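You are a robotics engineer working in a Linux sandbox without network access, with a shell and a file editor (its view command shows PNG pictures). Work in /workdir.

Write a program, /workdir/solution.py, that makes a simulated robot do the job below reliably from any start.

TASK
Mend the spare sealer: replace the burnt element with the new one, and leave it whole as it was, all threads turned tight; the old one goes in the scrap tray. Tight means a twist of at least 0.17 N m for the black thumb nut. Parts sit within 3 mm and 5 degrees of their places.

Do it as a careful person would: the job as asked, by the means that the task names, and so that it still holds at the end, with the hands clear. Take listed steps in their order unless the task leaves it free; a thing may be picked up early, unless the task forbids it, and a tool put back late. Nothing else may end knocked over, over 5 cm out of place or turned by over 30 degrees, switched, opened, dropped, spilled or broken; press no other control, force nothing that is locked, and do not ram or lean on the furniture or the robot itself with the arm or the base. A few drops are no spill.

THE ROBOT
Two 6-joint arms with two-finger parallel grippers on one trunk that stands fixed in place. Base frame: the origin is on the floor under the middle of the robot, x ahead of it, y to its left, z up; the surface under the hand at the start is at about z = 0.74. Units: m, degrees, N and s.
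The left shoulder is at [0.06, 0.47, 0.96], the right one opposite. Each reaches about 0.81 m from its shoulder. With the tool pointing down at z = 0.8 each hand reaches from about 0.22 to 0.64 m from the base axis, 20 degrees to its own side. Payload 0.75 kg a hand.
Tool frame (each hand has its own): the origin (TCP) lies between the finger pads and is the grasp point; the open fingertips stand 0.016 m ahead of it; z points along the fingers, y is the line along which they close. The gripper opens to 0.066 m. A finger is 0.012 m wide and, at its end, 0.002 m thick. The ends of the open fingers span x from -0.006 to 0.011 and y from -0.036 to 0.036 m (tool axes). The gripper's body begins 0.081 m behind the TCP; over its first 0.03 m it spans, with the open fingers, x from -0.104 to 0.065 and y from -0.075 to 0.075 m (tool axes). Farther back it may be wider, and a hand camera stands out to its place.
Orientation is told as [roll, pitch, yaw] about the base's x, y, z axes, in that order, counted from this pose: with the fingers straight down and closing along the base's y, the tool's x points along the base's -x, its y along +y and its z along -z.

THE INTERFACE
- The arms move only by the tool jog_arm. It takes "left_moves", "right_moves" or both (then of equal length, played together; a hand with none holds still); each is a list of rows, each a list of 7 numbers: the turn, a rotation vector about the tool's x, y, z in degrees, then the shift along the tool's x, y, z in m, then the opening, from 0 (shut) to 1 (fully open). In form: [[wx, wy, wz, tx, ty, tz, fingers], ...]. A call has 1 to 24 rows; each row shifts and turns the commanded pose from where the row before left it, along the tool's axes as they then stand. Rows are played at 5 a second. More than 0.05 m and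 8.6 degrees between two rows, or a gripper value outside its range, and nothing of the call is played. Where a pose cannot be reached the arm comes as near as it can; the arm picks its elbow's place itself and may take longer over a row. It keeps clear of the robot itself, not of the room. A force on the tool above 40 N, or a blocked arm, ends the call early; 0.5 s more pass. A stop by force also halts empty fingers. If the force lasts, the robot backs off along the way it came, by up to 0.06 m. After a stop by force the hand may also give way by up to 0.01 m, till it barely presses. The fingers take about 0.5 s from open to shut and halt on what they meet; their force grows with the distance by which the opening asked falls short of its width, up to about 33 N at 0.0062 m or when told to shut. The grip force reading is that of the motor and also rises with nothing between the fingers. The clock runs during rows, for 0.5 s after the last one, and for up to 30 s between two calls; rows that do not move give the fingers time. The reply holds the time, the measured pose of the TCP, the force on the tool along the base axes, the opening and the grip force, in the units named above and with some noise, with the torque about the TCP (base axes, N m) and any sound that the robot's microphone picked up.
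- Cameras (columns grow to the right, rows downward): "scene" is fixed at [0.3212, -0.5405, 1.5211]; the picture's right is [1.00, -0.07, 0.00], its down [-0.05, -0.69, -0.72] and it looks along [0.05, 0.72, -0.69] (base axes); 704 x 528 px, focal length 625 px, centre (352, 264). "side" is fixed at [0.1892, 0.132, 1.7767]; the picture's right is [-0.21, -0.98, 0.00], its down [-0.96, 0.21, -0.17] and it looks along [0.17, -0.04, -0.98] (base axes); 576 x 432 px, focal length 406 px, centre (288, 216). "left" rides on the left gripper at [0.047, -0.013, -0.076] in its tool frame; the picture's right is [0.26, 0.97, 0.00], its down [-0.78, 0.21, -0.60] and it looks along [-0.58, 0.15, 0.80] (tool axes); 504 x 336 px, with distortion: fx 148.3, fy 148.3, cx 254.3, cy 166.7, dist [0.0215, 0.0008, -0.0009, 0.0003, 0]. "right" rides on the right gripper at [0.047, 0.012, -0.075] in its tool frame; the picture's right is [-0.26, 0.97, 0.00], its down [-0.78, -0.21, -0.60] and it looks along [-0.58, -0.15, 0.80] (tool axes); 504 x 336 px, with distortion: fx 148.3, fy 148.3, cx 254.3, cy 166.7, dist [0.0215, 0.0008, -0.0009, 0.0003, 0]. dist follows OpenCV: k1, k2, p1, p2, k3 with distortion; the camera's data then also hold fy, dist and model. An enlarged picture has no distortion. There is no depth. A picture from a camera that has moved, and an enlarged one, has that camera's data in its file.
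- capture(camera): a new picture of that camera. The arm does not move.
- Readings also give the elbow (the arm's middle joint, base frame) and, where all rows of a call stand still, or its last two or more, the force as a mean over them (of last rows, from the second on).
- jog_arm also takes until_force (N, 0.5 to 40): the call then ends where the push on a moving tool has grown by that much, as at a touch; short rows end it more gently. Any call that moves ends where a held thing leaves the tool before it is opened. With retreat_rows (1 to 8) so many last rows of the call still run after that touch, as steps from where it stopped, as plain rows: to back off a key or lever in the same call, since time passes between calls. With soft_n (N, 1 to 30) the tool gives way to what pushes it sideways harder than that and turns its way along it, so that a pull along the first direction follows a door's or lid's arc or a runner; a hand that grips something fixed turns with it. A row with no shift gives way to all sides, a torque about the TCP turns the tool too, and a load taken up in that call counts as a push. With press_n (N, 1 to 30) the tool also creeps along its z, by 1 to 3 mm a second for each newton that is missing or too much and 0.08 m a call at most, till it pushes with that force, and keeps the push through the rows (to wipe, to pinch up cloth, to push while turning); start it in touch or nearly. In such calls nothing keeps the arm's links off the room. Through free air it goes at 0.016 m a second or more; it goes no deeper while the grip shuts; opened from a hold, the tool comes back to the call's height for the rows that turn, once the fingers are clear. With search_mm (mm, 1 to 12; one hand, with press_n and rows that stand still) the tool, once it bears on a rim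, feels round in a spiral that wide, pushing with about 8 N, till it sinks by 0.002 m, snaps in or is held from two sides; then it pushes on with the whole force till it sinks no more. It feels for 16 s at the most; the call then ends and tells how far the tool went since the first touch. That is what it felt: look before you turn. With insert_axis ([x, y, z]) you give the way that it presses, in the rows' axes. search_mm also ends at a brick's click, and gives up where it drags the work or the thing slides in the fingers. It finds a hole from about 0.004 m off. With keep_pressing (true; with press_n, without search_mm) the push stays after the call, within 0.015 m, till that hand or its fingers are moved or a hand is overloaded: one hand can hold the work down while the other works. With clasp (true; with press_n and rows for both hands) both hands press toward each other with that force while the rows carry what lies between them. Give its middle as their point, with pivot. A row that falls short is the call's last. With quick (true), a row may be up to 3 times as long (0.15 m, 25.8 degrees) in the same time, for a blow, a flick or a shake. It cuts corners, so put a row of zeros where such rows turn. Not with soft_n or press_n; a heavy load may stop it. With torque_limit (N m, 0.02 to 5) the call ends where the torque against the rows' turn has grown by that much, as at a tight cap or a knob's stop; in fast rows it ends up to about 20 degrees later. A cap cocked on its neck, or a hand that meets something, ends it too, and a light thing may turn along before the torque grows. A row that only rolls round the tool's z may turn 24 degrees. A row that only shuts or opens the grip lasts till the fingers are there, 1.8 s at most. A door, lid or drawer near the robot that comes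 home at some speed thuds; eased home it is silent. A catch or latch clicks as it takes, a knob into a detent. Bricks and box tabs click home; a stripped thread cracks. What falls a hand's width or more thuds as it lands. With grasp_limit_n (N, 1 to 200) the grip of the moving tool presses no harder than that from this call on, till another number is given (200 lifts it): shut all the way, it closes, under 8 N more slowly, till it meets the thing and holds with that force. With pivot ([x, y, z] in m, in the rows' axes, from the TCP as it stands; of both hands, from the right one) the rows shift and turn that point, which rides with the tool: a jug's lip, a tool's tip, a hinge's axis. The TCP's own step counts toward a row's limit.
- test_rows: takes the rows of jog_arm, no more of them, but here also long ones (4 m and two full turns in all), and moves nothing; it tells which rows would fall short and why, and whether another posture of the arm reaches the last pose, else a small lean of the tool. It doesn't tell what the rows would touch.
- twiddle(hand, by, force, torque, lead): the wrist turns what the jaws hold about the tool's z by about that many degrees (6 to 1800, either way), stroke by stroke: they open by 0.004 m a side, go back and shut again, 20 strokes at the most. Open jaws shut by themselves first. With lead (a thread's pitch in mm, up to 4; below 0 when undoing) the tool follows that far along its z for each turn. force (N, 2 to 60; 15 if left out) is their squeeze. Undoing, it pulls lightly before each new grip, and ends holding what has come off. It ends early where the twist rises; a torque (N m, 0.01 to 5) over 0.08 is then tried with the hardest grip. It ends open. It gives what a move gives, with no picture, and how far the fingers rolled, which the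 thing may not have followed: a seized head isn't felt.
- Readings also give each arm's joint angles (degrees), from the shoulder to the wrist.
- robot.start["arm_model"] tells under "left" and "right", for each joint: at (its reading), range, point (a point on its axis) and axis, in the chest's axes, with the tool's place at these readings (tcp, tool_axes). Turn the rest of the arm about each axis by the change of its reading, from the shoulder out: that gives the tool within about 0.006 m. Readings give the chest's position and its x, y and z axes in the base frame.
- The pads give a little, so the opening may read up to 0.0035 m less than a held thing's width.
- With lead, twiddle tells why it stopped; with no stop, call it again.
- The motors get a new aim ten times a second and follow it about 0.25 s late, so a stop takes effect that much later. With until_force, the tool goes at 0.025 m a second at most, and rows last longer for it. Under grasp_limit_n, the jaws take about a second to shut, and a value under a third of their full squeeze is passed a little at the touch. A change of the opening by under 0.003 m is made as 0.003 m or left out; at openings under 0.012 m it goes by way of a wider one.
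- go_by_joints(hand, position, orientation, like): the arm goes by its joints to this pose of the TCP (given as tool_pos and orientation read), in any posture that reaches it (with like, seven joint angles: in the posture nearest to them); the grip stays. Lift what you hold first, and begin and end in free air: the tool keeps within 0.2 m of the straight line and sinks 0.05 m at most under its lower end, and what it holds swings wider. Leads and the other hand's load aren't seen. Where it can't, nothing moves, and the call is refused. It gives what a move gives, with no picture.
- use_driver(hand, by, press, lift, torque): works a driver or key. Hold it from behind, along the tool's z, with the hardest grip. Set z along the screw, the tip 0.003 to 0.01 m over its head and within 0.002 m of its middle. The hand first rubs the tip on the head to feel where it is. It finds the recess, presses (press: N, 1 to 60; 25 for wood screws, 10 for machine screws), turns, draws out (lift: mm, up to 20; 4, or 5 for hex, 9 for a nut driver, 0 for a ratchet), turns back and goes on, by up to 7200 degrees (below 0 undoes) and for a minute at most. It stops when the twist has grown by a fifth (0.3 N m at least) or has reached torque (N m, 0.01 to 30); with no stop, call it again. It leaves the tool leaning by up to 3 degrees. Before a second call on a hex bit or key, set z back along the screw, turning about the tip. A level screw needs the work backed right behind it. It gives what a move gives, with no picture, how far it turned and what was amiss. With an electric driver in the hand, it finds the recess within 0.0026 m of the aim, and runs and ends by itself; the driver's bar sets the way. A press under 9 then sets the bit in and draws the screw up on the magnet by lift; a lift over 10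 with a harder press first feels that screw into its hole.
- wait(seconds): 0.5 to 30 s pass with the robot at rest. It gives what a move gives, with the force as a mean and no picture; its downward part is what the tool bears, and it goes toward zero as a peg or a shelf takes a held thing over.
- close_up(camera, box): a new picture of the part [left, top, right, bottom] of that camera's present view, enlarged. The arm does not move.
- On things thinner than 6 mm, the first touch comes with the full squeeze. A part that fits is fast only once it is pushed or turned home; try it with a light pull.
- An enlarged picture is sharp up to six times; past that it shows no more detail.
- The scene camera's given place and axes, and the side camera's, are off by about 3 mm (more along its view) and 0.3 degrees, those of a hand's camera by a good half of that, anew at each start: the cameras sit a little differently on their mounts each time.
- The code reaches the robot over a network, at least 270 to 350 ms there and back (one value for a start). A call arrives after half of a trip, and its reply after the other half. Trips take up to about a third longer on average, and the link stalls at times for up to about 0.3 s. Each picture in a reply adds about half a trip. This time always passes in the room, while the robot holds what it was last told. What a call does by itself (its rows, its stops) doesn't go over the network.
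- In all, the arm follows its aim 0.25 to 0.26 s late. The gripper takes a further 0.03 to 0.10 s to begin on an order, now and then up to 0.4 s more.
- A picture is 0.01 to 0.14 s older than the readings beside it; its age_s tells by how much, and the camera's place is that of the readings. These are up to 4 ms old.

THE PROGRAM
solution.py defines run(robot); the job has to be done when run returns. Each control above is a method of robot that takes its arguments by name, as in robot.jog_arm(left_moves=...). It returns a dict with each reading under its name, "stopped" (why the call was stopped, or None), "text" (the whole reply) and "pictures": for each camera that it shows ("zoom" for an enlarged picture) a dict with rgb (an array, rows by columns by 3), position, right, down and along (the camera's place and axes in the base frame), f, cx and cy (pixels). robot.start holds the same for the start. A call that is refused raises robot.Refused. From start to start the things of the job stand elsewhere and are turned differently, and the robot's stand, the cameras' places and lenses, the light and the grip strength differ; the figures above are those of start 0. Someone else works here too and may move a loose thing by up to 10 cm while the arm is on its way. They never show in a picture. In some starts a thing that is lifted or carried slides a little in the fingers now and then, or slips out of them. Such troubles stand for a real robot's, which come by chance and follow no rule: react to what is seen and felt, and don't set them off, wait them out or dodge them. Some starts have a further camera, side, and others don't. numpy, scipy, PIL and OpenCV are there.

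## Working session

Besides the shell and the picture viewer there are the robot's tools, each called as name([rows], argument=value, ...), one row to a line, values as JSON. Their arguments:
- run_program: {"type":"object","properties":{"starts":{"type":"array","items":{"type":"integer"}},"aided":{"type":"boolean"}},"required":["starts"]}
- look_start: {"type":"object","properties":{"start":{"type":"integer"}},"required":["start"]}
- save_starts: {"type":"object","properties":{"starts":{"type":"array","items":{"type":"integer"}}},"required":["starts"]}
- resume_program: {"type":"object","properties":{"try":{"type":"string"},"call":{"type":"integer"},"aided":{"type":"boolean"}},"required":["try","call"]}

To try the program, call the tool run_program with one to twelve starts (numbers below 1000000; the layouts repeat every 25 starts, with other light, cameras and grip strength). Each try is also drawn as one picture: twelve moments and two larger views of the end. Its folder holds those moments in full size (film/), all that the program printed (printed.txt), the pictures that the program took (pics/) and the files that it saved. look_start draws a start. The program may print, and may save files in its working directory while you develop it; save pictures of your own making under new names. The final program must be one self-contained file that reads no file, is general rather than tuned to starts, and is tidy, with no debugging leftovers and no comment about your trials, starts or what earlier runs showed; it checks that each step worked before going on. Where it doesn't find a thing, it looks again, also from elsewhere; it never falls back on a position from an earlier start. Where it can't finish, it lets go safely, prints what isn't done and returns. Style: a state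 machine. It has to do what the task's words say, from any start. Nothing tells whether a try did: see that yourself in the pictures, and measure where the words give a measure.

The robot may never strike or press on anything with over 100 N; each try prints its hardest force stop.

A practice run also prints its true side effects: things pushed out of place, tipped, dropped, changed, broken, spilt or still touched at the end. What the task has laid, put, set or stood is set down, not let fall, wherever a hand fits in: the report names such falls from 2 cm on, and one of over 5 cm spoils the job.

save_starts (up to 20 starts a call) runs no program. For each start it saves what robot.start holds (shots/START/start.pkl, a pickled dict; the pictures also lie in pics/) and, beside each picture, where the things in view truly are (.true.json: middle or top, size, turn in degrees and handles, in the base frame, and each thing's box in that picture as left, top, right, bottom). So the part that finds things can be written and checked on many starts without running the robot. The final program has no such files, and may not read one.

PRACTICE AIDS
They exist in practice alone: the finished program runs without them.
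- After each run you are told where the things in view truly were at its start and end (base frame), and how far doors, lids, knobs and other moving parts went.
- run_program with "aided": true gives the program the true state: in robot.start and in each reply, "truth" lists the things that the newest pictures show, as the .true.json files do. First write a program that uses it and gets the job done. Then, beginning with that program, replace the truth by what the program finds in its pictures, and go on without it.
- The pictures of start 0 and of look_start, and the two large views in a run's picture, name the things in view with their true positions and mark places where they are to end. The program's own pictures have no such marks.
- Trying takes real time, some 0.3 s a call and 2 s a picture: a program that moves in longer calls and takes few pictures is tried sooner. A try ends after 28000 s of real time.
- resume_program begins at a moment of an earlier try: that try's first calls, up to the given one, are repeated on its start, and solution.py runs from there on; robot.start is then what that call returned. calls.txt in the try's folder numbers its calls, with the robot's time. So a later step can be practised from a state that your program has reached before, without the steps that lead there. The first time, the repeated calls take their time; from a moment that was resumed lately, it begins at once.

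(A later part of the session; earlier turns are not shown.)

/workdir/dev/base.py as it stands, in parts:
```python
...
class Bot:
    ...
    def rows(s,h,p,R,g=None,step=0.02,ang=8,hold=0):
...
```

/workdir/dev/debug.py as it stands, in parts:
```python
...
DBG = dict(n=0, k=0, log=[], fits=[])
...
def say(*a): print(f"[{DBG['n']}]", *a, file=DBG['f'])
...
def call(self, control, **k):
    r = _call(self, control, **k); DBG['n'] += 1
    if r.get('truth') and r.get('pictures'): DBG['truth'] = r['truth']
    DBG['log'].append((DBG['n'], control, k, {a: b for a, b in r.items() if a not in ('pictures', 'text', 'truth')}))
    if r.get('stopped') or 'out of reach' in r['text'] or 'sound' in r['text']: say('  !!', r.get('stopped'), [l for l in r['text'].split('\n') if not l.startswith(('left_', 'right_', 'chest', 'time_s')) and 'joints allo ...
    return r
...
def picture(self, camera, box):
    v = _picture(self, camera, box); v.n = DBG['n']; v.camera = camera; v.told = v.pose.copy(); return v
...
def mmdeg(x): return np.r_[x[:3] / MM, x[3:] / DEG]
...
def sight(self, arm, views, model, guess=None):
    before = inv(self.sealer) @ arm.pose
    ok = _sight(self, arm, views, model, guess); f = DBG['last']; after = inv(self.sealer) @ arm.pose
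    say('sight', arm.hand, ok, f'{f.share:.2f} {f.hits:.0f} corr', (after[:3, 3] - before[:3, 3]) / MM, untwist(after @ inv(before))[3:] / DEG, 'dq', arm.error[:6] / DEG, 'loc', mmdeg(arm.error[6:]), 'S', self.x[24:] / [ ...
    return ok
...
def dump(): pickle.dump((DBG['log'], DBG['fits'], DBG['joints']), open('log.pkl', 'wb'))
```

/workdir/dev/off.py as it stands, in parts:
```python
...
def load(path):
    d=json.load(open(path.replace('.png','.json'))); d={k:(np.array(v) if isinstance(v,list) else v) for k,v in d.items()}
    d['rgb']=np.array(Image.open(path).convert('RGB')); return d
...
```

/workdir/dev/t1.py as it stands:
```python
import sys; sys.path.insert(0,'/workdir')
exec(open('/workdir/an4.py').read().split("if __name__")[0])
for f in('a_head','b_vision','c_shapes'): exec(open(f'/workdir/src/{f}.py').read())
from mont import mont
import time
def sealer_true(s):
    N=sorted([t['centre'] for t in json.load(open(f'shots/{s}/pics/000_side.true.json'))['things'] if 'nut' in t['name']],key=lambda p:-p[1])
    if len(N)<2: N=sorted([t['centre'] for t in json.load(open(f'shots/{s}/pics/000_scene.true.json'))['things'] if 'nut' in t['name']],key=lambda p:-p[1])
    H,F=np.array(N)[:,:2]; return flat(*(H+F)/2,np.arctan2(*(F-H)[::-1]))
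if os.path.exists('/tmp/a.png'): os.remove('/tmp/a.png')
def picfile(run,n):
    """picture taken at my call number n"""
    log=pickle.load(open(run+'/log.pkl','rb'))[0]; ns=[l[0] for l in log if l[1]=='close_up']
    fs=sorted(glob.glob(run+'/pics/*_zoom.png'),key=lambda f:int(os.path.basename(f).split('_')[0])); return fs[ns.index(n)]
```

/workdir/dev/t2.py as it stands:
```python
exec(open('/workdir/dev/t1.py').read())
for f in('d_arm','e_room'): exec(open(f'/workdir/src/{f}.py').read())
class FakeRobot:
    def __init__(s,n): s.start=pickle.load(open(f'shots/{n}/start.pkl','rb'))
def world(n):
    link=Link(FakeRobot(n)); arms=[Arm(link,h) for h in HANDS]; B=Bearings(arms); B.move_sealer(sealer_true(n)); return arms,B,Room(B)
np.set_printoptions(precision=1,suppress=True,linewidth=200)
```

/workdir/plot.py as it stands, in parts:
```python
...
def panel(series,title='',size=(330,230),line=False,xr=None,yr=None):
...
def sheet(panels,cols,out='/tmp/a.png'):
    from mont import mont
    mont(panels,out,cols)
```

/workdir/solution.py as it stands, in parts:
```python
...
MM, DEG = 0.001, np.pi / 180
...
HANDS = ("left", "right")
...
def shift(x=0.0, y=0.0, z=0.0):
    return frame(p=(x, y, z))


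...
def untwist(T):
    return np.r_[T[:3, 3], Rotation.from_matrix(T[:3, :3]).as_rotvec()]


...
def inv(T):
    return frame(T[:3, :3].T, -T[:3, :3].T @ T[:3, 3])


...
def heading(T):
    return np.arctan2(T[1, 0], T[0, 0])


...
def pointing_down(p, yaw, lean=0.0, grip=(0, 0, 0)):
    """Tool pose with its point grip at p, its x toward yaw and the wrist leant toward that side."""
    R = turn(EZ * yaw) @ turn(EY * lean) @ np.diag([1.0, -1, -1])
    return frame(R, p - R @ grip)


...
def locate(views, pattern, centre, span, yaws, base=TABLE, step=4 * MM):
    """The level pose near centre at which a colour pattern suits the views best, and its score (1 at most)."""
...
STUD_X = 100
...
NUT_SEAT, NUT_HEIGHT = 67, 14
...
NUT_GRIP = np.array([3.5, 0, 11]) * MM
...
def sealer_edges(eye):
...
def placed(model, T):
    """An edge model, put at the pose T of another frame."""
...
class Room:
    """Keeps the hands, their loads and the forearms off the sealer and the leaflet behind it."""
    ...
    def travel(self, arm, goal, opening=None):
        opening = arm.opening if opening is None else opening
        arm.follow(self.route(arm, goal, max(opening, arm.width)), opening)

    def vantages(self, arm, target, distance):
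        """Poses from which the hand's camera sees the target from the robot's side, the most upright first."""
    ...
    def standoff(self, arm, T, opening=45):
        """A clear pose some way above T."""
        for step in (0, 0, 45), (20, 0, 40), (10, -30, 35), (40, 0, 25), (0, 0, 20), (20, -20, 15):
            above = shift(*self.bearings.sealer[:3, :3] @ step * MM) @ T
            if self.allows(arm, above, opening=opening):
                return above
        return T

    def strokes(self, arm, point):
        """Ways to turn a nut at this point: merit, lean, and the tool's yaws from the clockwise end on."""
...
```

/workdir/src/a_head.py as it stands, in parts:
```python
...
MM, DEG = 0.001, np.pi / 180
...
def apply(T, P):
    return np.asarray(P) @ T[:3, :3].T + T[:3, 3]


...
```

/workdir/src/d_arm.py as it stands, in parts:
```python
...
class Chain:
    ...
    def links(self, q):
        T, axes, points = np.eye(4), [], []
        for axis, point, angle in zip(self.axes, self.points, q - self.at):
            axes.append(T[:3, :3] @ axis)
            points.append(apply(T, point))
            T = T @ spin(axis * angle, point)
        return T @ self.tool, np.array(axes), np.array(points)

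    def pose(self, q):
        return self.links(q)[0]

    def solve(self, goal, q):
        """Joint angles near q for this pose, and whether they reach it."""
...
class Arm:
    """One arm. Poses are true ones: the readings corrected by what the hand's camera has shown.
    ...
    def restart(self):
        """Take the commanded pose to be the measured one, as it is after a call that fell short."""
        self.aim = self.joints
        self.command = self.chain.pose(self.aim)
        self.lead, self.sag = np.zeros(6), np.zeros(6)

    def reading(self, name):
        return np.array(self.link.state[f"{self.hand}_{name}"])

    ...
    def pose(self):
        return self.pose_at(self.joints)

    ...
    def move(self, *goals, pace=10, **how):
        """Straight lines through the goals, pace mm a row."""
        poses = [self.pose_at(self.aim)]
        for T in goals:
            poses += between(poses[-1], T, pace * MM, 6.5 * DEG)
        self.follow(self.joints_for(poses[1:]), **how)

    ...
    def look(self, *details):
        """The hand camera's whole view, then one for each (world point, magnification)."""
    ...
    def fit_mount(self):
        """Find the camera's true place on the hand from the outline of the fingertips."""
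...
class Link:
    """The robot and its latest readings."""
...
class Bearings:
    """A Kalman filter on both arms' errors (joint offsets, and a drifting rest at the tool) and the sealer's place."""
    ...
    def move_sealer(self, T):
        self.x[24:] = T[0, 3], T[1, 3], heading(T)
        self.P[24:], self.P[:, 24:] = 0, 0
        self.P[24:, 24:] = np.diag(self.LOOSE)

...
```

```bash
cd /workdir && cat > /tmp/r.py <<'E'
exec(open('dev/t2.py').read())
from plot import panel, sheet
import inspect; print(inspect.signature(panel), inspect.signature(sheet)); print(panel.__doc__)
np.set_printoptions(precision=2)
for s in(0,4):
    log,fits,J=pickle.load(open(f'runs/012_start{s}/log.pkl','rb')); arms,B,room=world(s)
    for arm in arms:
        R=[j for j in J if j[0]==arm.hand and j[1]]
        if len(R)<20: continue
        q=np.array([j[2] for j in R]); off=(np.array([j[3] for j in R])-q)/DEG; way=np.array([j[4] for j in R])
        # gravity levers
        G=[]
        for qq in q:
            T,ax,pt=arm.chain.links(qq); ms=[(pt[1]+pt[2])/2,(pt[2]+pt[4])/2,apply(T,(0,0,-.11))]
            G.append([[np.cross(ax[j],m-pt[j])[2]*(j<=(1,3,5)[k]) for k,m in enumerate(ms)] for j in range(6)])
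        G=np.array(G)
        print(s,arm.hand,len(R))
        for j in range(6):
            k=np.abs(way[:,j])>.99; g=G[k,j]@(0.5,.7,1.)
            A=np.c_[np.sign(way[k,j]),np.ones(k.sum()),g]; x=np.linalg.solve(A.T@A+1e-4*np.eye(3),A.T@off[k,j]); r=off[k,j]-A@x
            print('  j',j+1,k.sum(),(way[k,j]>0).sum(),'play,c,grav',x,'rms',r.std().round(2),'g range',g.min().round(2),g.max().round(2))
E
python3 /tmp/r.py
```

```text
(series, title='', size=(330, 230), line=False, xr=None, yr=None) (panels, cols, out='/tmp/a.png')
None
0 left 88
  j 1 78 26 play,c,grav [0.26 0.02 0.  ] rms 0.09 g range 0.0 0.0
  j 2 80 37 play,c,grav [0.79 1.63 2.91] rms 0.26 g range -0.97 -0.24
  j 3 86 49 play,c,grav [ 0.31 -1.99 -7.5 ] rms 0.56 g range -0.43 -0.26
  j 4 83 23 play,c,grav [0.14 0.13 6.79] rms 0.32 g range -0.03 0.04
  j 5 86 37 play,c,grav [ 0.1  -0.55 -0.77] rms 0.38 g range -0.04 0.03
  j 6 85 21 play,c,grav [ 0.26 -0.15 -4.48] rms 0.41 g range -0.0 0.0
4 right 99
  j 1 90 53 play,c,grav [0.28 0.06 0.  ] rms 0.09 g range 0.0 0.0
  j 2 58 27 play,c,grav [0.76 1.08 2.18] rms 0.19 g range -0.93 -0.23
  j 3 92 44 play,c,grav [ 0.43 -0.03 -0.88] rms 0.31 g range -0.43 -0.3
  j 4 96 47 play,c,grav [0.02 0.22 8.33] rms 0.36 g range -0.01 0.03
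  j 5 99 53 play,c,grav [ 0.11 -0.28  4.93] rms 0.29 g range -0.04 0.0
  j 6 90 69 play,c,grav [ 0.39 -0.16  1.52] rms 0.27 g range -0.0 0.0
```

```bash
cd /workdir && cat > /tmp/r.py <<'E'
exec(open('dev/t2.py').read())
from plot import panel, sheet
print(open('plot.py').read()[:900])
np.set_printoptions(precision=2)
for s,h in((0,'left'),):
    log,fits,J=pickle.load(open(f'runs/012_start{s}/log.pkl','rb')); arms,B,room=world(s)
    R=[j for j in J if j[0]==h]; play=np.array([.27,.78,.35,.13,.12,.3])
    for i,j in enumerate(R):
        if i<32 or 84<i<112: print(i,int(j[1]),(j[2]/DEG).round(),(j[3]-j[2])/DEG-play*j[4],j[4].round(1))
E
python3 /tmp/r.py | sed 's/  */ /g' | tail -62
```

```text
 return np.arange(np.ceil(a/s)*s,b+1e-9,s)
 for t in ticks(x0,x1): cv2.line(im,f(t,y0),f(t,y1),(225,)*3); cv2.putText(im,'%g'%round(t,6),(f(t,y0)[0]-10,H-5),0,0.35,(0,0,0))
 for t in ticks(y0,y1): cv2.line(im,f(x0,t),f(x1,t),(22
0 1 [ 30. -26. 127. 0. 79. 30.] [-0.27 1.02 -0.3 -0.36 0.05 -0. ] [-1. -1. 1. 0.5 -1. -1. ]
1 1 [47. 30. 68. -6. 75. 35.] [-0.19 -0.56 0.1 0.3 -0.37 -0.2 ] [ 1. 1. -1. -1. -1. 1.]
2 1 [ 30. -26. 126. 0. 79. 30.] [-0.12 0.56 -0.08 -0.25 0.14 0.21] [-1. -1. 1. 1. 1. -1.]
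3 1 [50. 37. 72. -0. 43. 2.] [-0.01 -0.59 0.27 0.28 -0.6 0.12] [ 1. 1. -1. -1. -1. -1.]
4 1 [50. 39. 76. -1. 35. 2.] [-0.01 -0.39 0.1 0.74 -0.67 -0.51] [ 1. 1. 1. -1. -1. -1.]
5 1 [51. 40. 77. -1. 34. 1.] [ 0.14 -0.42 0.06 0.16 -0.4 -0.15] [ 1. 1. 1. 1. -1. -1.]
6 1 [51. 40. 77. -1. 34. 1.] [ 0.07 -0.16 0.06 0.33 -0.4 -0.18] [ 1. 0.1 1. -1. 1. 1. ]
7 1 [51. 42. 77. -1. 31. 1.] [ 0.08 -0.57 0.3 0.34 -0.5 -0.19] [ 1. 1. 1. -1. -1. 1.]
8 1 [51. 42. 77. -1. 32. 1.] [ 0.04 -0.1 0.48 0.55 -0.95 -0.42] [ 1. -1. 1. -1. -0.4 1. ]
9 1 [ 41. 62. 38. 30. 79. -92.] [ 0.12 -1.54 1.67 0.21 -0.94 -0.37] [-1. 1. -1. -1. 1. -1.]
10 1 [ 41. 62. 38. 29. 79. -92.] [ 0.07 -1.31 1.47 0.34 -0.78 -0.24] [ 1. -1. 1. -1. -1. -1.]
11 1 [ 41. 62. 39. 29. 79. -92.] [ 0.01 -1.5 1.5 0.38 -1. -0.53] [ 0.3 -1. 1. 0.5 0.4 0.7]
12 1 [ 41. 61. 38. 29. 79. -92.] [-0.02 -1.59 2. 0.42 -1.47 -0.6 ] [-1. -1. 1. 1. -1. -1.]
13 0 [ 61. 61. 39. -30. 79. 93.] [-0.37 -1.76 1.06 -0.15 -0.38 0.06] [ 1. 1. -1. 1. 1. 1.]
14 0 [ 61. 61. 38. -29. 80. 92.] [-0.37 -1.98 1.47 -0.67 -0.71 0.1 ] [ 1. -1. -1. 1. 1. -1.]
15 0 [ 61. 61. 39. -30. 79. 93.] [-0.6 -1.3 0.88 0.19 -1.1 0.2 ] [ 1. 1. 1. -1. -1. 1.]
16 1 [ 41. 61. 39. 30. 79. -92.] [ 0.08 -1.61 1.81 0.16 -0.94 -0.62] [-1. 1. -1. -1. 1. -1.]
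17 1 [ 41. 61. 39. 29. 79. -92.] [ 0.04 -1.75 2.14 0.47 -1.59 -0.63] [ 0.7 1. -0.2 -1. 1. -1. ]
18 0 [ 61. 61. 39. -29. 79. 92.] [-0.62 -1.46 0.98 -0.49 -0.67 0.17] [ 1. 1. -1. 1. 1. 1.]
19 0 [ 61. 61. 38. -29. 80. 92.] [-0.57 -1.53 1.23 -0.89 -0.87 0.46] [ 1. -1. -1. 1. 1. -1.]
20 0 [ 61. 61. 38. -29. 80. 92.] [-0.68 -1.51 2.01 -0.53 -2. 0.69] [ 1. 1. 1. -1. -1. 1.]
21 1 [ 41. 60. 41. 29. 78. -92.] [ 0.03 -0.62 0.11 0.33 -0.14 -0.23] [-1. 1. -1. -1. 1. -1.]
22 1 [ 41. 61. 39. 29. 79. -92.] [ 0.17 -1.02 0.67 0.3 -0.5 -0.22] [-1. 1. -1. -1. 1. 1.]
23 1 [ 41. 62. 38. 29. 79. -91.] [-0.1 -1.15 1.75 0.53 -1.36 -0.85] [ 1. -0.9 1. -1. -1. 1. ]
24 1 [ 41. 61. 39. 29. 78. -92.] [-0.12 -0.93 1.26 0.24 -0.59 -0.59] [-1. -1. 1. 1. -1. -1.]
25 1 [ 41. 61. 38. 29. 80. -92.] [-0.03 -0.84 2.41 0.55 -1.5 -0.63] [-1. -1. -1. -1. 1. -1.]
26 1 [ 41. 61. 40. 30. 78. -92.] [ 0.1 -0.87 1.3 0.11 -0.56 -0.25] [-0.7 -0.4 1. 1. -1. -1. ]
27 0 [ 61. 62. 38. -30. 80. 92.] [-0.92 -1.69 1.8 -0.3 -0.98 0.64] [ 1. 1. -1. 1. 1. 1.]
28 0 [ 61. 62. 38. -30. 80. 92.] [-0.93 -1.77 1.3 -0.23 -0.28 0.45] [ 1. -1. -1. 1. 1. -1.]
29 0 [ 61. 61. 39. -30. 79. 92.] [-0.99 -0.92 1.07 0.17 -0.7 0.43] [ 1. 1. 1. -1. -1. 1.]
30 1 [ 41. 61. 39. 29. 79. -91.] [ 0.06 -1.42 1.65 0.32 -1.01 -0.79] [-1. 1. -1. -1. 1. -1.]
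31 1 [ 41. 62. 39. 29. 79. -92.] [ 0.05 -1.49 2.12 0.4 -1.22 -0.71] [ 0.8 -1. 1. -1. -1. -1. ]
85 1 [52. 39. 77. -8. 35. 14.] [ 0.12 -0.79 0.44 0.21 -0.45 0.09] [-1. -1. 1. 1. -1. -1.]
86 1 [ 66. 22. 107. -30. 26. 49.] [-0.22 -0.35 0.33 0.73 -0.56 -0.54] [ 1. -1. 1. -1. -1. 1.]
87 1 [ 66. 31. 110. -44. 17. 64.] [ 0.06 -0.62 0.16 0.88 -0.24 -0.31] [-0.4 1. 1. -1. -1. 1. ]
88 1 [ 66. 31. 109. -43. 17. 64.] [-0.01 -0.7 0.26 0.42 -0.63 -0.23] [ 1. 1. -1. 1. 1. 1.]
89 1 [ 66. 31. 109. -42. 17. 64.] [ 0.01 -0.69 0.58 -0.57 -0.74 0.46] [ 1. 0.8 -1. -1. -1. 1. ]
90 0 [ 66. 31. 109. -46. 16. 67.] [ 0.05 -0.54 0.19 0.84 -0.43 -0.62] [ 1. 1. 1. -1. -1. 1.]
91 0 [ 66. 32. 109. -47. 16. 68.] [ 0.02 -0.41 0.14 0.35 -0.72 -0.25] [ 1. 1. 0.5 -1. -1. 1. ]
92 0 [ 66. 32. 109. -48. 16. 69.] [ 0.04 -0.5 0.18 -0.4 -0.82 0.56] [ 1. 1. 0.1 -1. -1. 1. ]
93 0 [ 66. 33. 109. -49. 15. 70.] [ 0.06 -0.48 0.12 0.16 -0.27 0.12] [ 1. 1. -0.3 -1. -1. 1. ]
94 0 [ 66. 33. 109. -49. 15. 70.] [ 0.12 -0.51 0.11 -0.5 -0.5 0.79] [ 1. 1. -0.7 -1. -1. 1. ]
95 0 [ 66. 33. 109. -49. 15. 70.] [ 0.06 -0.41 0.2 -0.87 -0.7 1.22] [ 1. 1. -1. -1. -1. 1.]
96 0 [ 66. 34. 109. -50. 15. 71.] [ 0.05 -0.44 0.39 -0.82 -0.87 1.2 ] [ 1. 1. -1. -1. -1. 1.]
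97 1 [ 66. 22. 108. -29. 25. 48.] [ 0.03 -0.34 0.23 -0.11 -0.47 0.73] [ 1. -1. -1. 1. 1. -1.]
98 1 [51. 52. 41. -7. 78. 37.] [ 0.03 -1.11 1.12 0.31 -1.03 -0.08] [-1. 1. -1. 1. 1. -1.]
99 1 [ 32. -26. 126. -0. 78. 31.] [ 0.15 0.5 0.06 -0.23 0.15 0.37] [-1. -1. 1. 1. 1. -1.]
100 1 [ 44. 45. 58. -22. 97. -44.] [-0.17 -0.85 0.53 -0.1 -0.37 -0.02] [ 1. 1. -1. -1. 1. -1.]
101 1 [ 44. 48. 60. -21. 92. -43.] [-0.11 -1.18 1.41 -0.11 -0.83 0.27] [-1. 1. 1. 1. -1. 1.]
102 1 [ 43. 48. 61. -21. 91. -43.] [ 0.04 -0.95 1.09 -0.25 -0.46 0.26] [-1. -1. 1. 1. -1. 1.]
103 1 [ 43. 48. 62. -21. 91. -42.] [-0.03 -1.1 0.86 -0.07 -0.54 0.16] [ 1. -1. -1. -1. 1. 1.]
104 1 [ 43. 48. 61. -21. 91. -43.] [ 0.01 -1.04 0.91 -0.23 -0.56 0.19] [ 1. -1. -1. 1. -1. -0.1]
105 1 [ 43. 49. 62. -21. 89. -42.] [ 0.06 -0.85 0.86 -0.18 -0.48 0.22] [ 1. 1. 1. -1. -1. 1.]
106 1 [ 43. 49. 62. -21. 89. -41.] [ 0.08 -0.8 0.68 -0.18 -0.56 0.01] [ 1. 1. -1. -0.8 1. 1. ]
107 1 [ 44. 49. 62. -21. 88. -42.] [ 0.01 -0.65 0.52 -0.05 -0.14 0.2 ] [ 1. 1. -1. -0.7 -1. -1. ]
108 1 [ 46. 31. 98. -38. 49. -81.] [-0.01 -0.48 0.47 -0.22 -0.46 0.26] [-1. -1. 1. -1. -1. -1.]
109 1 [ 46. 30. 98. -38. 48. -81.] [ 0.1 -0.47 0.3 -0.24 -0.23 0.23] [-1. 0.2 -1. -1. -1. 1. ]
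110 0 [ 34. 61. 39. -1. 109. 1.] [-0.07 -1.98 1.82 -0.09 -1.59 0.12] [-1. 1. -1. 1. 1. 1.]
111 0 [ 34. 61. 39. -0. 109. 1.] [-0. -2.07 1.39 -0.27 -0.87 -0.05] [-1. -1. -1. 1. 1. 1.]
```

```bash
cd /workdir && python3 - <<'E'
p='/workdir/src/d_arm.py'; s=open(p).read()
s=s.replace('''    def reading(self, name):''','''    def anchor(self):
        """Rows are relative, so give the arm one absolute command, to the pose that it has."""
        position, orientation = self.reading("tool_pos").tolist(), self.reading("orientation").tolist()
        self.restart()
        self.link.call("go_by_joints", hand=self.hand, position=position, orientation=orientation,
                       like=self.reading("joint angles").tolist())

    def reading(self, name):''')
open(p,'w').write(s)
E
cat > dev/e11.py <<'E'
import traceback
def home(arm): return pointing_down(np.array([0.25, 0.36 * arm.side, 1.0]), np.pi)
def whole(eye):
    return np.vstack([sealer_edges(eye)] + [placed(nut_edges, shift(s * STUD_X * MM, 0, NUT_SEAT * MM))(eye) for s in DBG['nuts']])
SIGHTS = []
def see(B, arm, *details, tag=''):
    views = arm.look(*details)
    if B.sight(arm, views, whole): SIGHTS.append((arm.hand, views[0].joints, DBG['last'].T, DBG['last'].cov, arm.mount, arm.lead / arm.play, tag))
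def run(robot):
  try:
    DBG['moves'] = 1; DBG['nuts'] = [-1, 1]
    link = Link(robot); arms = [Arm(link, h) for h in HANDS]; B = Bearings(arms); room = Room(B)
    for arm in arms:
        p = arm.pose[:3, 3]; arm.move(pointing_down(np.array([0.25, p[1], max(p[2], 0.98)]), np.pi), home(arm), pace=35)
        q = arm.joints; arm.anchor(); say('anchor', (arm.joints - q) / DEG, link.state['text'][:300])
    views = [link.picture(c, (0, 0) + size) for c, size in link.fixed.items()]
    S, score = locate(views, whole_sealer_pattern, (0.45, 0), (0.22, 0.35), np.arange(-135, -44, 3) * DEG); say(score, S[:2, 3], heading(S) / DEG)
    B.move_sealer(S)
    for arm in arms:
        S = B.sealer
        room.travel(arm, next(room.vantages(arm, apply(S, (0.02, 0, .05)), 0.25)))
        say('mount', arm.fit_mount(), mmdeg(untwist(arm.mount @ inv(arm.told_mount))))
        views = arm.look()
        guess, score = locate(views, whole_sealer_pattern, S[:2, 3], (0.06, 0.06), heading(S) + np.arange(-12, 13, 2) * DEG); say('guess', score, mmdeg(untwist(inv(S) @ guess)))
        B.sight(arm, views, whole, guess)
        room.travel(arm, home(arm))
    for end, arm in ((1, arms[0]), (-1, arms[0]), (1, arms[1]), (-1, arms[1])):
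        point = lambda z=0: apply(B.sealer, (end * STUD_X * MM, 0, (76.5 + z) * MM))
        ways = sorted(room.strokes(arm, point()), key=lambda w: -w[0])
        for merit, lean, yaws in ways[:1] + [w for w in ways[1:] if abs(w[1] - ways[0][1]) > 15 * DEG][:1]:
            say('plan', end, arm.hand, lean / DEG, yaws[[0, -1]] / DEG)
            at = lambda yaw, z=0: pointing_down(point(z), yaw, lean, NUT_GRIP)
            mid = yaws[len(yaws) // 2]
            room.travel(arm, room.standoff(arm, at(mid, 22)), 50); see(B, arm, tag='far')
            room.travel(arm, at(mid, 22)); see(B, arm, (point(), 3), tag=f'{end} {lean / DEG:.0f} mid')
            last = 0.5
            for s in (0, 0.25, 0.5, 0.75, 1, 0.5, 0, 1):
                arm.move(*[at(yaws[0] + u * np.ptp(yaws), 22) for u in np.linspace(last, s, int(abs(s - last) * len(yaws) * 1.1) + 2)[1:]]); last = s
                see(B, arm, (point(), 3), tag=f'{end} {lean / DEG:.0f} {s}')
            room.travel(arm, room.standoff(arm, at(mid, 22)))
        room.travel(arm, home(arm))
  except Exception: say(traceback.format_exc())
  finally: dump(); pickle.dump(SIGHTS, open('sights.pkl', 'wb'))
E
cat src/[a-e]_*.py dev/debug.py dev/e11.py > solution.py
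```

```text
(no output)
```

run_program(starts=[0,1,5])

```text
start 0: the program ran to its end; ended at 294 s after 211 calls; force stops 0; side effects: none; picture: runs/013_start0/film.png
truly, at the start (base frame, m): spare sealer middle [0.456, 0.127, 0.796], turned -93.0 degrees; new element middle [0.263, 0.07, 0.758], turned -90.0 degrees; jaw cover middle [0.454, 0.102, 0.802], turned -93.0 degrees; black thumb nut middle [0.461, 0.202, 0.814], turned -93.0 degrees; black thumb nut middle [0.448, 0.002, 0.814], turned -93.0 degrees; scrap tray top [0.568, 0.077, 0.744], turned -90.0 degrees; spare sealer arm middle [0.468, 0.327, 0.985], turned to 115.0 degrees (shut 0.0, open 115.0); strip rest middle [0.307, 0.07, 0.748], turned -90.0 degrees; folded red t-shirt middle [0.448, -0.2, 0.771], turned -88.0 degrees; folded grey t-shirt middle [0.445, -0.196, 0.75], turned -91.0 degrees; scrap tray middle [0.568, 0.077, 0.753], turned -90.0 degrees; sealer leaflet middle [0.755, 0.056, 0.873], turned -82.0 degrees; yellow t-shirt middle [0.37, -0.44, 0.77], its own corners (two of the hem, then the upper outer ends) [[0.292, -0.42, 0.742], [0.359, -0.468, 0.744], [0.359, -0.526, 0.741], [0.314, -0.351, 0.741]], the middle of its top edge [0.469, -0.464, 0.749], 17% lying open
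truly, at the end (base frame, m): spare sealer middle [0.456, 0.127, 0.796], turned -93.0 degrees; new element middle [0.263, 0.07, 0.758], turned -90.0 degrees; jaw cover middle [0.454, 0.102, 0.802], turned -93.0 degrees; black thumb nut middle [0.461, 0.202, 0.814], turned -93.0 degrees; black thumb nut middle [0.448, 0.002, 0.814], turned -93.0 degrees; scrap tray top [0.568, 0.077, 0.744], turned -90.0 degrees; spare sealer arm middle [0.468, 0.327, 0.985], turned to 115.0 degrees (shut 0.0, open 115.0); yellow t-shirt middle [0.37, -0.44, 0.77], its own corners (two of the hem, then the upper outer ends) [[0.292, -0.42, 0.742], [0.359, -0.468, 0.744], [0.359, -0.526, 0.741], [0.314, -0.351, 0.741]], the middle of its top edge [0.469, -0.464, 0.749], 17% lying open; folded red t-shirt middle [0.448, -0.2, 0.771], turned -88.0 degrees; folded grey t-shirt middle [0.445, -0.196, 0.75], turned -91.0 degrees; strip rest middle [0.307, 0.07, 0.748], turned -90.0 degrees
truly, parts that move: spare sealer arm turns from 0 (shut) to 115 (open) degrees: 115 at the start, 115 to 115 on the way, 115 at the end

start 1: the program ran to its end; ended at 336 s after 243 calls; force stops 0; side effects: none; picture: runs/013_start1/film.png
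truly, at the start (base frame, m): spare sealer middle [0.453, -0.01, 0.796], turned -98.0 degrees; new element middle [0.261, -0.065, 0.758], turned -98.0 degrees; jaw cover middle [0.449, -0.035, 0.802], turned -98.0 degrees; black thumb nut middle [0.463, 0.064, 0.814], turned -98.0 degrees; black thumb nut middle [0.436, -0.134, 0.814], turned -98.0 degrees; scrap tray top [0.562, -0.067, 0.744], turned -92.0 degrees; spare sealer arm middle [0.48, 0.189, 0.985], turned to 115.0 degrees (shut 0.0, open 115.0); strip rest middle [0.305, -0.071, 0.748], turned -98.0 degrees; folded red t-shirt middle [0.428, -0.337, 0.771], turned -91.0 degrees; folded grey t-shirt middle [0.425, -0.334, 0.75], turned -94.0 degrees; scrap tray middle [0.562, -0.067, 0.753], turned -92.0 degrees
truly, at the end (base frame, m): spare sealer middle [0.453, -0.01, 0.796], turned -98.0 degrees; new element middle [0.261, -0.065, 0.758], turned -98.0 degrees; jaw cover middle [0.449, -0.035, 0.802], turned -98.0 degrees; black thumb nut middle [0.463, 0.064, 0.814], turned -98.0 degrees; black thumb nut middle [0.436, -0.134, 0.814], turned -98.0 degrees; scrap tray top [0.562, -0.067, 0.744], turned -92.0 degrees; spare sealer arm middle [0.48, 0.189, 0.985], turned to 115.0 degrees (shut 0.0, open 115.0); folded red t-shirt middle [0.428, -0.337, 0.771], turned -91.0 degrees; folded grey t-shirt middle [0.425, -0.334, 0.75], turned -94.0 degrees; yellow t-shirt middle [0.339, -0.573, 0.77], its own corners (two of the hem, then the upper outer ends) [[0.262, -0.549, 0.742], [0.327, -0.601, 0.744], [0.323, -0.658, 0.741], [0.288, -0.482, 0.741]], the middle of its top edge [0.436, -0.602, 0.749], 17% lying open; strip rest middle [0.305, -0.071, 0.748], turned -98.0 degrees
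truly, parts that move: spare sealer arm turns from 0 (shut) to 115 (open) degrees: 115 at the start, 115 to 115 on the way, 115 at the end

start 5: the program ran to its end; ended at 299 s after 213 calls; force stops 0; side effects: none; picture: runs/013_start5/film.png
truly, at the start (base frame, m): spare sealer middle [0.47, 0.082, 0.796], turned -91.0 degrees; new element middle [0.293, -0.013, 0.758], turned -84.0 degrees; jaw cover middle [0.47, 0.057, 0.802], turned -91.0 degrees; black thumb nut middle [0.471, 0.157, 0.814], turned -91.0 degrees; black thumb nut middle [0.469, -0.043, 0.814], turned -91.0 degrees; scrap tray top [0.589, 0.031, 0.744], turned -88.0 degrees; spare sealer arm middle [0.472, 0.283, 0.985], turned to 115.0 degrees (shut 0.0, open 115.0); strip rest middle [0.337, -0.008, 0.748], turned -84.0 degrees; folded red t-shirt middle [0.476, -0.249, 0.771], turned -87.0 degrees; folded grey t-shirt middle [0.473, -0.245, 0.75], turned -89.0 degrees; scrap tray middle [0.589, 0.031, 0.753], turned -88.0 degrees
truly, at the end (base frame, m): spare sealer middle [0.47, 0.082, 0.796], turned -91.0 degrees; new element middle [0.293, -0.013, 0.758], turned -84.0 degrees; jaw cover middle [0.47, 0.057, 0.802], turned -91.0 degrees; black thumb nut middle [0.471, 0.157, 0.814], turned -91.0 degrees; black thumb nut middle [0.469, -0.043, 0.814], turned -91.0 degrees; burnt element middle [0.47, 0.057, 0.802], turned -91.0 degrees; scrap tray top [0.589, 0.031, 0.744], turned -88.0 degrees; spare sealer arm middle [0.472, 0.283, 0.985], turned to 115.0 degrees (shut 0.0, open 115.0); yellow t-shirt middle [0.405, -0.491, 0.77], its own corners (two of the hem, then the upper outer ends) [[0.327, -0.472, 0.742], [0.395, -0.519, 0.744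], [0.396, -0.577, 0.741], [0.347, -0.403, 0.741]], the middle of its top edge [0.504, -0.512, 0.749], 17% lying open; folded red t-shirt middle [0.476, -0.249, 0.771], turned -87.0 degrees; folded grey t-shirt middle [0.473, -0.245, 0.75], turned -89.0 degrees; strip rest middle [0.337, -0.008, 0.748], turned -84.0 degrees
truly, parts that move: spare sealer arm turns from 0 (shut) to 115 (open) degrees: 115 at the start, 115 to 115 on the way, 115 at the end
```

```bash
cd /workdir && grep -A3 "anchor" runs/013_start0/dbg.txt | cut -c1-250 | head -12; grep -h "Traceback\|False\|!!" runs/013_*/dbg.txt | cut -c1-200; cat > /tmp/r.py <<'E'
exec(open('dev/t2.py').read())
np.set_printoptions(precision=2)
for s in(0,1,5):
    log,fits,J=pickle.load(open(f'runs/013_start{s}/log.pkl','rb')); arms,B,room=world(s)
    for arm in arms:
        R=[j for j in J if j[0]==arm.hand and j[1]][1:]
        if len(R)<15: continue
        q=np.array([j[2] for j in R]); off=(np.array([j[3] for j in R])-q)/DEG; way=np.array([j[4] for j in R])
        G=[]
        for qq in q:
            T,ax,pt=arm.chain.links(qq); ms=[(pt[1]+pt[2])/2,(pt[2]+pt[4])/2,apply(T,(0,0,-.11))]
            G.append([[np.cross(ax[j],m-pt[j])[2]*(j<=(1,3,5)[k]) for k,m in enumerate(ms)] for j in range(6)])
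        G=np.array(G)
        print(s,arm.hand,len(R))
        for j in range(6):
            k=np.abs(way[:,j])>.99; g=G[k,j]@(0.5,.7,1.)
            A=np.c_[np.sign(way[k,j]),np.ones(k.sum()),g]; x=np.linalg.solve(A.T@A+1e-4*np.eye(3),A.T@off[k,j]); r=off[k,j]-A@x
            print('  j',j+1,k.sum(),(way[k,j]>0).sum(),'play,c,grav',x,'rms',r.std().round(2),'g range',g.min().round(2),g.max().round(2))
E
python3 /tmp/r.py
```

```text
[2] anchor [-0.11  0.09  0.09  0.05 -0.09 -0.12] time_s: 3.3
left_tool_pos: [0.2476, 0.3592, 1.0017]
left_orientation: [-0.7, -0.4, 0.2]
left_contact_force: [0.7, -0.2, 2.9]
--
[4] anchor [-0.07  0.02  0.12  0.01  0.09 -0.07] time_s: 7.8
left_tool_pos: [0.2476, 0.3591, 1.0017]
left_orientation: [-0.7, -0.4, 0.2]
left_contact_force: [0.1, -0.7, 3.8]
[22] mount False [ 0.  0. -0.  0.  0.  0.]
[60] sight left False 0.52 53 corr [0. 0. 0.] [0. 0. 0.] dq [-1.56 -0.32  0.53  0.97  0.4  -0.63] loc [-0.9  -0.7   0.23  0.12  0.09  0.06] S [458.57 112.19 -91.69]
[63] sight left False 0.54 54 corr [0. 0. 0.] [0. 0. 0.] dq [-1.56 -0.32  0.53  0.97  0.4  -0.63] loc [-0.9  -0.7   0.23  0.12  0.09  0.06] S [458.57 112.19 -91.69]
[69] sight left False 0.54 55 corr [0. 0. 0.] [0. 0. 0.] dq [-1.55 -0.39  0.65  0.95  0.33 -0.8 ] loc [-0.53 -0.49 -0.14 -0.22  0.23  0.13] S [458.91 112.34 -91.9 ]
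0 left 48
  j 1 48 21 play,c,grav [ 0.23 -0.    0.  ] rms 0.09 g range 0.0 0.0
  j 2 48 27 play,c,grav [0.88 0.68 2.23] rms 0.16 g range -0.97 -0.24
  j 3 48 25 play,c,grav [0.5  0.09 2.  ] rms 0.3 g range -0.43 -0.34
  j 4 47 21 play,c,grav [ 0.12 -0.04  3.57] rms 0.17 g range -0.05 0.05
  j 5 48 23 play,c,grav [0.2  0.08 2.1 ] rms 0.23 g range -0.05 0.04
  j 6 48 26 play,c,grav [0.21 0.07 0.64] rms 0.22 g range -0.0 0.0
0 right 26
  j 1 25 10 play,c,grav [ 0.21 -0.05  0.  ] rms 0.1 g range 0.0 0.0
  j 2 26 16 play,c,grav [0.79 0.2  1.65] rms 0.23 g range -0.97 -0.24
  j 3 25 12 play,c,grav [  0.5   -6.02 -12.9 ] rms 0.29 g range -0.43 -0.39
  j 4 26 14 play,c,grav [0.15 0.07 1.34] rms 0.15 g range -0.05 0.03
  j 5 26 13 play,c,grav [0.19 0.06 3.19] rms 0.23 g range -0.04 0.0
  j 6 25 10 play,c,grav [ 0.35  0.   -0.11] rms 0.22 g range -0.0 0.0
1 left 37
  j 1 35 17 play,c,grav [ 0.23 -0.02  0.  ] rms 0.1 g range 0.0 0.0
  j 2 37 22 play,c,grav [0.86 0.18 1.68] rms 0.32 g range -1.02 -0.25
  j 3 37 19 play,c,grav [ 0.54 -2.68 -5.03] rms 0.5 g range -0.46 -0.39
  j 4 37 17 play,c,grav [0.12 0.04 5.41] rms 0.18 g range -0.05 0.02
  j 5 37 18 play,c,grav [0.19 0.03 4.47] rms 0.33 g range -0.06 0.01
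  j 6 37 20 play,c,grav [ 0.31 -0.07  0.05] rms 0.24 g range -0.0 0.0
1 right 48
  j 1 45 19 play,c,grav [ 0.32 -0.01  0.  ] rms 0.1 g range 0.0 0.0
  j 2 46 25 play,c,grav [0.79 0.42 1.98] rms 0.22 g range -1.01 -0.25
  j 3 46 24 play,c,grav [ 0.48 -0.37  0.58] rms 0.33 g range -0.45 -0.37
  j 4 47 28 play,c,grav [ 0.12 -0.    7.11] rms 0.23 g range -0.04 0.04
  j 5 48 22 play,c,grav [0.11 0.05 3.81] rms 0.25 g range -0.05 0.01
  j 6 48 21 play,c,grav [0.26 0.03 0.05] rms 0.26 g range -0.0 0.0
5 left 48
  j 1 44 21 play,c,grav [ 0.21 -0.02  0.  ] rms 0.08 g range 0.0 0.0
  j 2 48 28 play,c,grav [0.92 0.75 2.28] rms 0.17 g range -1.0 -0.24
  j 3 48 24 play,c,grav [ 0.51 -0.91 -0.56] rms 0.31 g range -0.44 -0.37
  j 4 47 22 play,c,grav [0.11 0.08 5.54] rms 0.17 g range -0.05 0.04
  j 5 48 24 play,c,grav [0.15 0.08 4.55] rms 0.26 g range -0.05 0.03
  j 6 48 26 play,c,grav [ 0.32 -0.03  0.2 ] rms 0.2 g range -0.0 0.0
5 right 26
  j 1 18 9 play,c,grav [ 0.32 -0.03  0.  ] rms 0.13 g range 0.0 0.0
  j 2 25 15 play,c,grav [0.83 0.28 1.78] rms 0.25 g range -0.98 -0.24
  j 3 25 13 play,c,grav [ 0.58 -4.52 -9.41] rms 0.36 g range -0.42 -0.4
  j 4 23 11 play,c,grav [0.17 0.04 5.06] rms 0.18 g range -0.05 0.04
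  j 5 25 12 play,c,grav [0.23 0.04 0.09] rms 0.28 g range -0.05 0.0
  j 6 26 13 play,c,grav [ 0.38  0.01 -0.03] rms 0.22 g range -0.0 0.0
```

```bash
cd /workdir && sed 's/ dq .*//; s/ q \[.*//' runs/013_start0/dbg.txt | sed -n '/plan 1 left/,$p' | awk '/move/{m=$0; sub(/.*miss/,"",m); next} {print $0, " <-", m}' | cut -c1-170 | sed 's/  */ /g' | head -66
```

```text
[24] plan 1 left 20.0 [ 60.9 200.9] <- 
[26] sight left True 0.86 68 corr [ 2.86 0.84 -1.2 ] [-0.92 0.23 0.04] <- [ -0. 2.06 -10.01] [ 0.95 0.67 -0.23]
[29] sight left True 0.66 80 corr [-0.77 1.35 2.36] [-0.64 -0.51 0.18] <- [-0.93 2.09 -4.12] [ 0.37 0.29 -0.13]
[32] sight left True 0.67 72 corr [-1.64 -1.7 -0.33] [ 0.38 0.16 -0.26] <- [ 0.28 2.48 -3.85] [0.63 0.27 0.23]
[35] sight left True 0.69 74 corr [0.16 0.93 0.36] [0.03 0.15 0.18] <- [ -1.15 -0.17 -10.23] [0.54 0.47 0.14]
[38] sight left True 0.71 81 corr [-0.18 0.96 -0.13] [-0.24 -0.47 0.25] <- [-0.33 -0.14 -0.86] [ 0. -0.07 -0.02]
[41] sight left True 0.77 154 corr [-0.18 0.46 -0.33] [-0.41 0.42 -0.38] <- [ 0.08 -0.46 4.11] [-0.25 -0.19 0.13]
[44] sight left True 0.75 178 corr [-1.24 -0.33 -0.07] [-0.08 0.01 -0.08] <- [ 0. -0.19 1.59] [-0.29 0.21 -0.29]
[47] sight left True 0.64 72 corr [ 0.96 -1.06 0.03] [ 0.02 -0.48 0.31] <- [ 1.05 0.83 -2.24] [0.08 0.28 0.07]
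[50] sight left True 0.75 80 corr [-0.57 -0.92 -0.59] [ 0.45 0.17 -0.27] <- [0.68 0.74 1.92] [ 0.15 -0.12 0.09]
[54] sight left True 0.75 180 corr [-1.98 -0.24 0.42] [-0.11 -0.07 -0.11] <- [-0.5 0.38 1.39] [-0. 0.17 -0.06]
[55] plan 1 left 36.0 [ 60.9 200.9] <- [ 1.14 0.53 -1.32] [ 0.27 0.17 -0.05]
[57] sight left True 0.77 38 corr [ 1.86 -0.72 -0.18] [ 0.02 -0.24 -0.1 ] <- [-0.57 0.52 -0.06] [ 0.05 -0.04 -0.05]
[60] sight left False 0.52 53 corr [0. 0. 0.] [0. 0. 0.] <- [-0.65 0.77 1.94] [-0.26 -0.29 -0.14]
[63] sight left False 0.54 54 corr [0. 0. 0.] [0. 0. 0.] <- [ 0.21 1.75 -2.57] [ 0.42 -0.06 0.39]
[66] sight left True 0.59 58 corr [-0.59 -0.06 0.06] [0.42 0.22 0.24] <- [ 0.55 -2. 0.61] [-0.27 -0.06 -0.06]
[69] sight left False 0.54 55 corr [0. 0. 0.] [0. 0. 0.] <- [-0.26 -1.88 1.28] [-0.11 0.02 0.01]
[72] sight left True 0.79 62 corr [-0.11 0.09 1.53] [ 0.2 -0.04 0.21] <- [-0.6 -0.82 0.89] [-0.38 0.22 0.02]
[75] sight left True 0.89 194 corr [-1.33 0.38 -0.69] [-0.31 -0.39 -0.33] <- [-0.65 -0.21 0.11] [-0.37 -0.21 0.08]
[78] sight left True 0.56 56 corr [ 0.41 -1.19 0.05] [ 0.21 -0.06 0.18] <- [ 2.36 -0.95 0.35] [-0.07 -0. -0.11]
[81] sight left True 0.57 56 corr [-0.78 0.15 -2. ] [-0.2 -0.09 -0.01] <- [ 0.44 1.28 -1.78] [ 0.55 -0.07 -0.1 ]
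[85] sight left True 0.88 204 corr [-1.28 0.91 1.69] [-0.43 -0.21 -0.17] <- [-0.81 -0.05 0.16] [-0.09 -0.09 0.34]
[87] plan -1 left -29.000000000000004 [ 28.33 147.33] <- [1.31 0.29 5.55] [-0.41 -1.51 -0.32]
[89] sight left True 0.79 126 corr [ 0.61 -0.44 -3.42] [ 0.06 -0.34 -0.09] <- [ 0.83 -1.07 -2.14] [0.03 0.02 0.53]
[92] sight left True 0.85 150 corr [-1.55 -0.07 1.16] [ 0.14 0.3 -0.13] <- [ 0.24 -0.56 -1.04] [-0.1 0.13 0.11]
[95] sight left True 0.84 101 corr [0.93 0.14 0.61] [-0.15 -0.04 0.2 ] <- [-1.27 1.02 -1.47] [0.35 0.19 0.16]
[98] sight left True 0.88 132 corr [-0.03 -0.37 0.88] [-0.13 0.1 0.11] <- [-0.27 0.53 0.72] [-0.2 0.19 0.12]
[101] sight left True 0.84 150 corr [-0.46 -0.35 -1.06] [ 0.12 0.28 -0.27] <- [ 0.6 -0.2 0.28] [ 0.01 -0.29 -0.16]
[104] sight left True 0.86 124 corr [-0.6 -0.49 0.79] [ 0.19 -0.27 -0.3 ] <- [ 0.81 1.05 -0.13] [ 0.12 -0.13 0.09]
[107] sight left True 0.82 110 corr [-0.89 0.1 -0.21] [ 0.25 -0.02 0.31] <- [ 0.79 1.04 -0.74] [ 0.17 -0.04 -0.22]
[110] sight left True 0.88 158 corr [ 0.93 -0.44 -0.33] [-0.05 0.61 -0.01] <- [-1.36 -0.41 -3.63] [0.26 0.41 0.07]
[113] sight left True 0.81 96 corr [ 0.76 0.17 -0.04] [-0.32 -0.11 0.16] <- [-0.57 0.49 1.15] [-0.08 -0.2 -0.04]
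[116] sight left True 0.76 102 corr [-0.66 -0.86 0.49] [ 0.3 -0.06 -0.13] <- [0.32 0.42 1.29] [ 0.1 -0.2 -0.03]
[117] plan -1 left 29.000000000000004 [210.33 315.33] <- [-0.3 -0.29 -3.66] [ 0.15 0.3 -0.12]
[120] sight left True 0.97 63 corr [-0.92 0.16 -0.06] [ 0.39 0.03 -0.42] <- [-0.77 -1.56 -0.16] [-0.11 0.25 -0.39]
[123] sight left True 0.86 107 corr [ 0.03 -0.25 1.36] [ 0.12 0.06 -0.08] <- [-1.48 -0.47 0.23] [-0.24 -0.07 0.05]
[126] sight left True 0.80 128 corr [1. 0.31 0.67] [-0.55 0.21 0.26] <- [ 0.99 -1.31 2.15] [-0.28 0.02 0.14]
[129] sight left True 0.89 101 corr [-0.1 -0.03 -0.34] [-0.05 0.2 -0.02] <- [ 0.63 0.39 -0.12] [-0.02 -0.15 0.17]
[132] sight left True 0.86 112 corr [-0.38 -0.64 0.09] [ 0.4 0.15 -0.23] <- [-0.19 0.09 0.24] [-0.02 -0.04 0.14]
[135] sight left True 0.87 102 corr [-0.34 -0.44 -0.75] [0.34 0.21 0.16] <- [-1.17 0.21 0.12] [ 0.1 0.04 -0.11]
[138] sight left True 0.61 67 corr [0.47 0.24 1.07] [ 0.26 -0.04 0.2 ] <- [ 0.91 0.85 -0.21] [ 0.11 -0.18 0.1 ]
[141] sight left True 0.87 111 corr [-0.36 0.24 -0.65] [-0.38 0.19 -0.29] <- [ 0.72 1.72 -1.44] [0.24 0.16 0.19]
[144] sight left True 0.79 126 corr [1.15 0.6 0.7 ] [-0.49 0.05 0.17] <- [ 0.91 -0.82 1.95] [-0.26 -0.21 0.15]
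[147] sight left True 0.58 62 corr [ 0.35 -0.87 -0.4 ] [0.12 0.48 0.21] <- [ 0.44 -0.14 0.04] [ 0.01 0.29 -0.2 ]
[149] plan 1 right 29.000000000000004 [-192.55 -66.55] <- [-1.31 1.36 4.49] [-0.52 -1.01 0.31]
[151] sight right True 0.70 111 corr [-3.6 2.26 1.22] [-0.37 -0.45 0.47] <- [ -1.24 -1.96 -10.78] [-0.93 0.84 -0.14]
[154] sight right True 0.84 170 corr [0.05 0.62 2.51] [-0.54 -0.04 0.04] <- [-0.58 -0.91 -4.72] [-0.25 0.15 0.1 ]
[157] sight right True 0.74 88 corr [1.56 0.62 1.53] [ 0.1 0.02 -0.08] <- [-1.86 -2.17 -4.59] [-0.29 0.5 -0.16]
[160] sight right True 0.89 168 corr [-1.11 -0.16 -0.24] [-0.07 -0.05 -0.09] <- [-1.06 0.96 -8.63] [-0.46 0.29 -0.1 ]
[163] sight right True 0.86 176 corr [-0.08 -0.62 -0.47] [-0.09 0. 0.11] <- [ 0.1 -0.05 -0.27] [ 0.01 -0.07 -0.25]
[166] sight right True 0.83 206 corr [ 0.51 -0.69 -0.94] [0.1 0.04 0.02] <- [0.4 1.46 6.75] [ 0.55 -0.57 0.59]
[169] sight right True 0.86 200 corr [ 1.67 -1.67 -0.53] [ 0.48 -0.19 -0.09] <- [ 0.66 -0.74 2.54] [ 0.09 -0.27 -0.12]
[172] sight right True 0.84 164 corr [0.06 2.35 0.96] [-0.14 0.39 0.12] <- [ 2.33 0.2 -3.37] [-0.09 -0.09 0.05]
[175] sight right True 0.69 85 corr [0.85 0.06 0.61] [0.01 0.1 0.12] <- [-0.32 0.35 2.31] [ 0.39 0.08 -0.39]
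[178] sight right True 0.86 200 corr [ 1.91 -2.36 -1.64] [ 0.49 -0.02 -0.19] <- [ 0.39 -0.14 1.97] [ 0.07 -0.13 0.18]
[179] plan 1 right -20.0 [-297.55 -248.55] <- [-0.55 -1.02 -1.29] [-0.38 -0.1 0.07]
[181] sight right True 0.93 84 corr [ 0.47 -0.34 -2.77] [ 0.4 -0.46 -0.22] <- [-0.1 0.69 1.9 ] [ 0.2 -0.01 0.49]
[184] sight right True 0.82 114 corr [0.99 0.43 0.58] [-0.14 0.22 -0.05] <- [-0.73 1.09 0.85] [-0.01 0.01 -0.07]
[187] sight right True 0.85 134 corr [0.06 1.03 0.47] [-0.17 -0.06 0.08] <- [-0.53 -0.32 -2.27] [-0.05 0.1 0.08]
[190] sight right True 0.84 126 corr [ 0.36 -0.4 -0.11] [ 0. 0.06 -0.05] <- [ 0.21 -0.44 0.69] [-0.01 0.22 -0.07]
[193] sight right True 0.83 118 corr [ 0.09 -0.61 -0.3 ] [ 0.02 0.07 -0.03] <- [ 0.29 -0.13 0.13] [ 0.01 -0.26 -0.15]
[196] sight right True 0.82 114 corr [0.18 0.05 0. ] [ 0.04 0.09 -0.08] <- [-0.22 0.43 -0.32] [-0.01 0.12 0.01]
[199] sight right True 0.82 115 corr [ 0.36 -0.44 0.16] [ 0.03 0.06 -0.03] <- [-0.54 0.35 -0.32] [ 0.09 -0.3 -0.14]
[202] sight right True 0.82 116 corr [-0.3 0.64 0.09] [-0.04 -0.04 0.07] <- [ 0.95 0.52 -1.2 ] [-0.06 0.12 -0.13]
[205] sight right True 0.85 138 corr [-0.07 0.49 0.02] [-0.16 -0.08 0.1 ] <- [ 0.36 -0.04 -0.53] [-0.02 0.18 0.26]
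[208] sight right True 0.81 114 corr [ 0.49 -0.68 -0.04] [ 0.1 0.2 -0.16] <- [ 0.53 -0.26 0.91] [-0.07 0.06 -0.06]
```

```bash
cd /workdir && cat > dev/t3.py <<'E'
exec(open('/workdir/dev/t2.py').read())
from plot import panel, sheet
np.set_printoptions(precision=2)
def data(run,s):
    log,fits,J=pickle.load(open(f'runs/{run}_start{s}/log.pkl','rb')); arms,B,room=world(s%25 if s%25<12 else 0); out=[]
    for arm in arms:
        R=[j for j in J if j[0]==arm.hand and j[1]][1:]; rows=[]
        for j in R:
            q=j[2]; T,ax,pt=arm.chain.links(q); ms=[(pt[1]+pt[2])/2,(pt[2]+pt[4])/2,apply(T,(0,0,-.11))]
            G=np.array([[np.cross(ax[i],m-pt[i])[2]*(i<=(1,3,5)[k]) for k,m in enumerate(ms)] for i in range(6)])
            Jac=np.vstack([np.cross(ax,apply(T,(0,0,.01))-pt).T,ax.T])
            rows.append(dict(q=q,off=j[3]-q,way=j[4],G=G,J=Jac,T=T,ax=ax,pt=pt))
        out.append(rows)
    return out
E
cat > /tmp/r.py <<'E'
exec(open('dev/t3.py').read())
print(open('plot.py').read()[:200])
A=[r for s in(0,1,5) for r in data('013',s)]
play=np.array([.25,.85,.5,.13,.17,.3])
P=[]
for j,xf,nm in((1,lambda r:r['G'][1]@(.5,.7,1),'g2'),(2,lambda r:r['q'][2]/DEG,'q3'),(4,lambda r:r['q'][2]/DEG,'q3'),(3,lambda r:r['G'][3,2],'g4'),(4,lambda r:r['G'][4,2],'g5'),(1,lambda r:r['q'][2]/DEG,'q3')):
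    P.append(panel([([xf(r) for r in a if r['way'][j]*sg>.99],[r['off'][j]/DEG for r in a if r['way'][j]*sg>.99]) for sg in(1,-1) for a in [sum(A,[])]],f'j{j+1} off vs {nm}'))
sheet(P,3)
E
python3 /tmp/r.py
```

```text
import numpy as np, cv2
COL=[(200,0,0),(0,130,0),(0,0,220),(200,120,0),(150,0,150),(0,150,150),(90,90,90),(0,0,0)]
def panel(series,title='',size=(330,230),line=False,xr=None,yr=None):
    W,H=size; i
```

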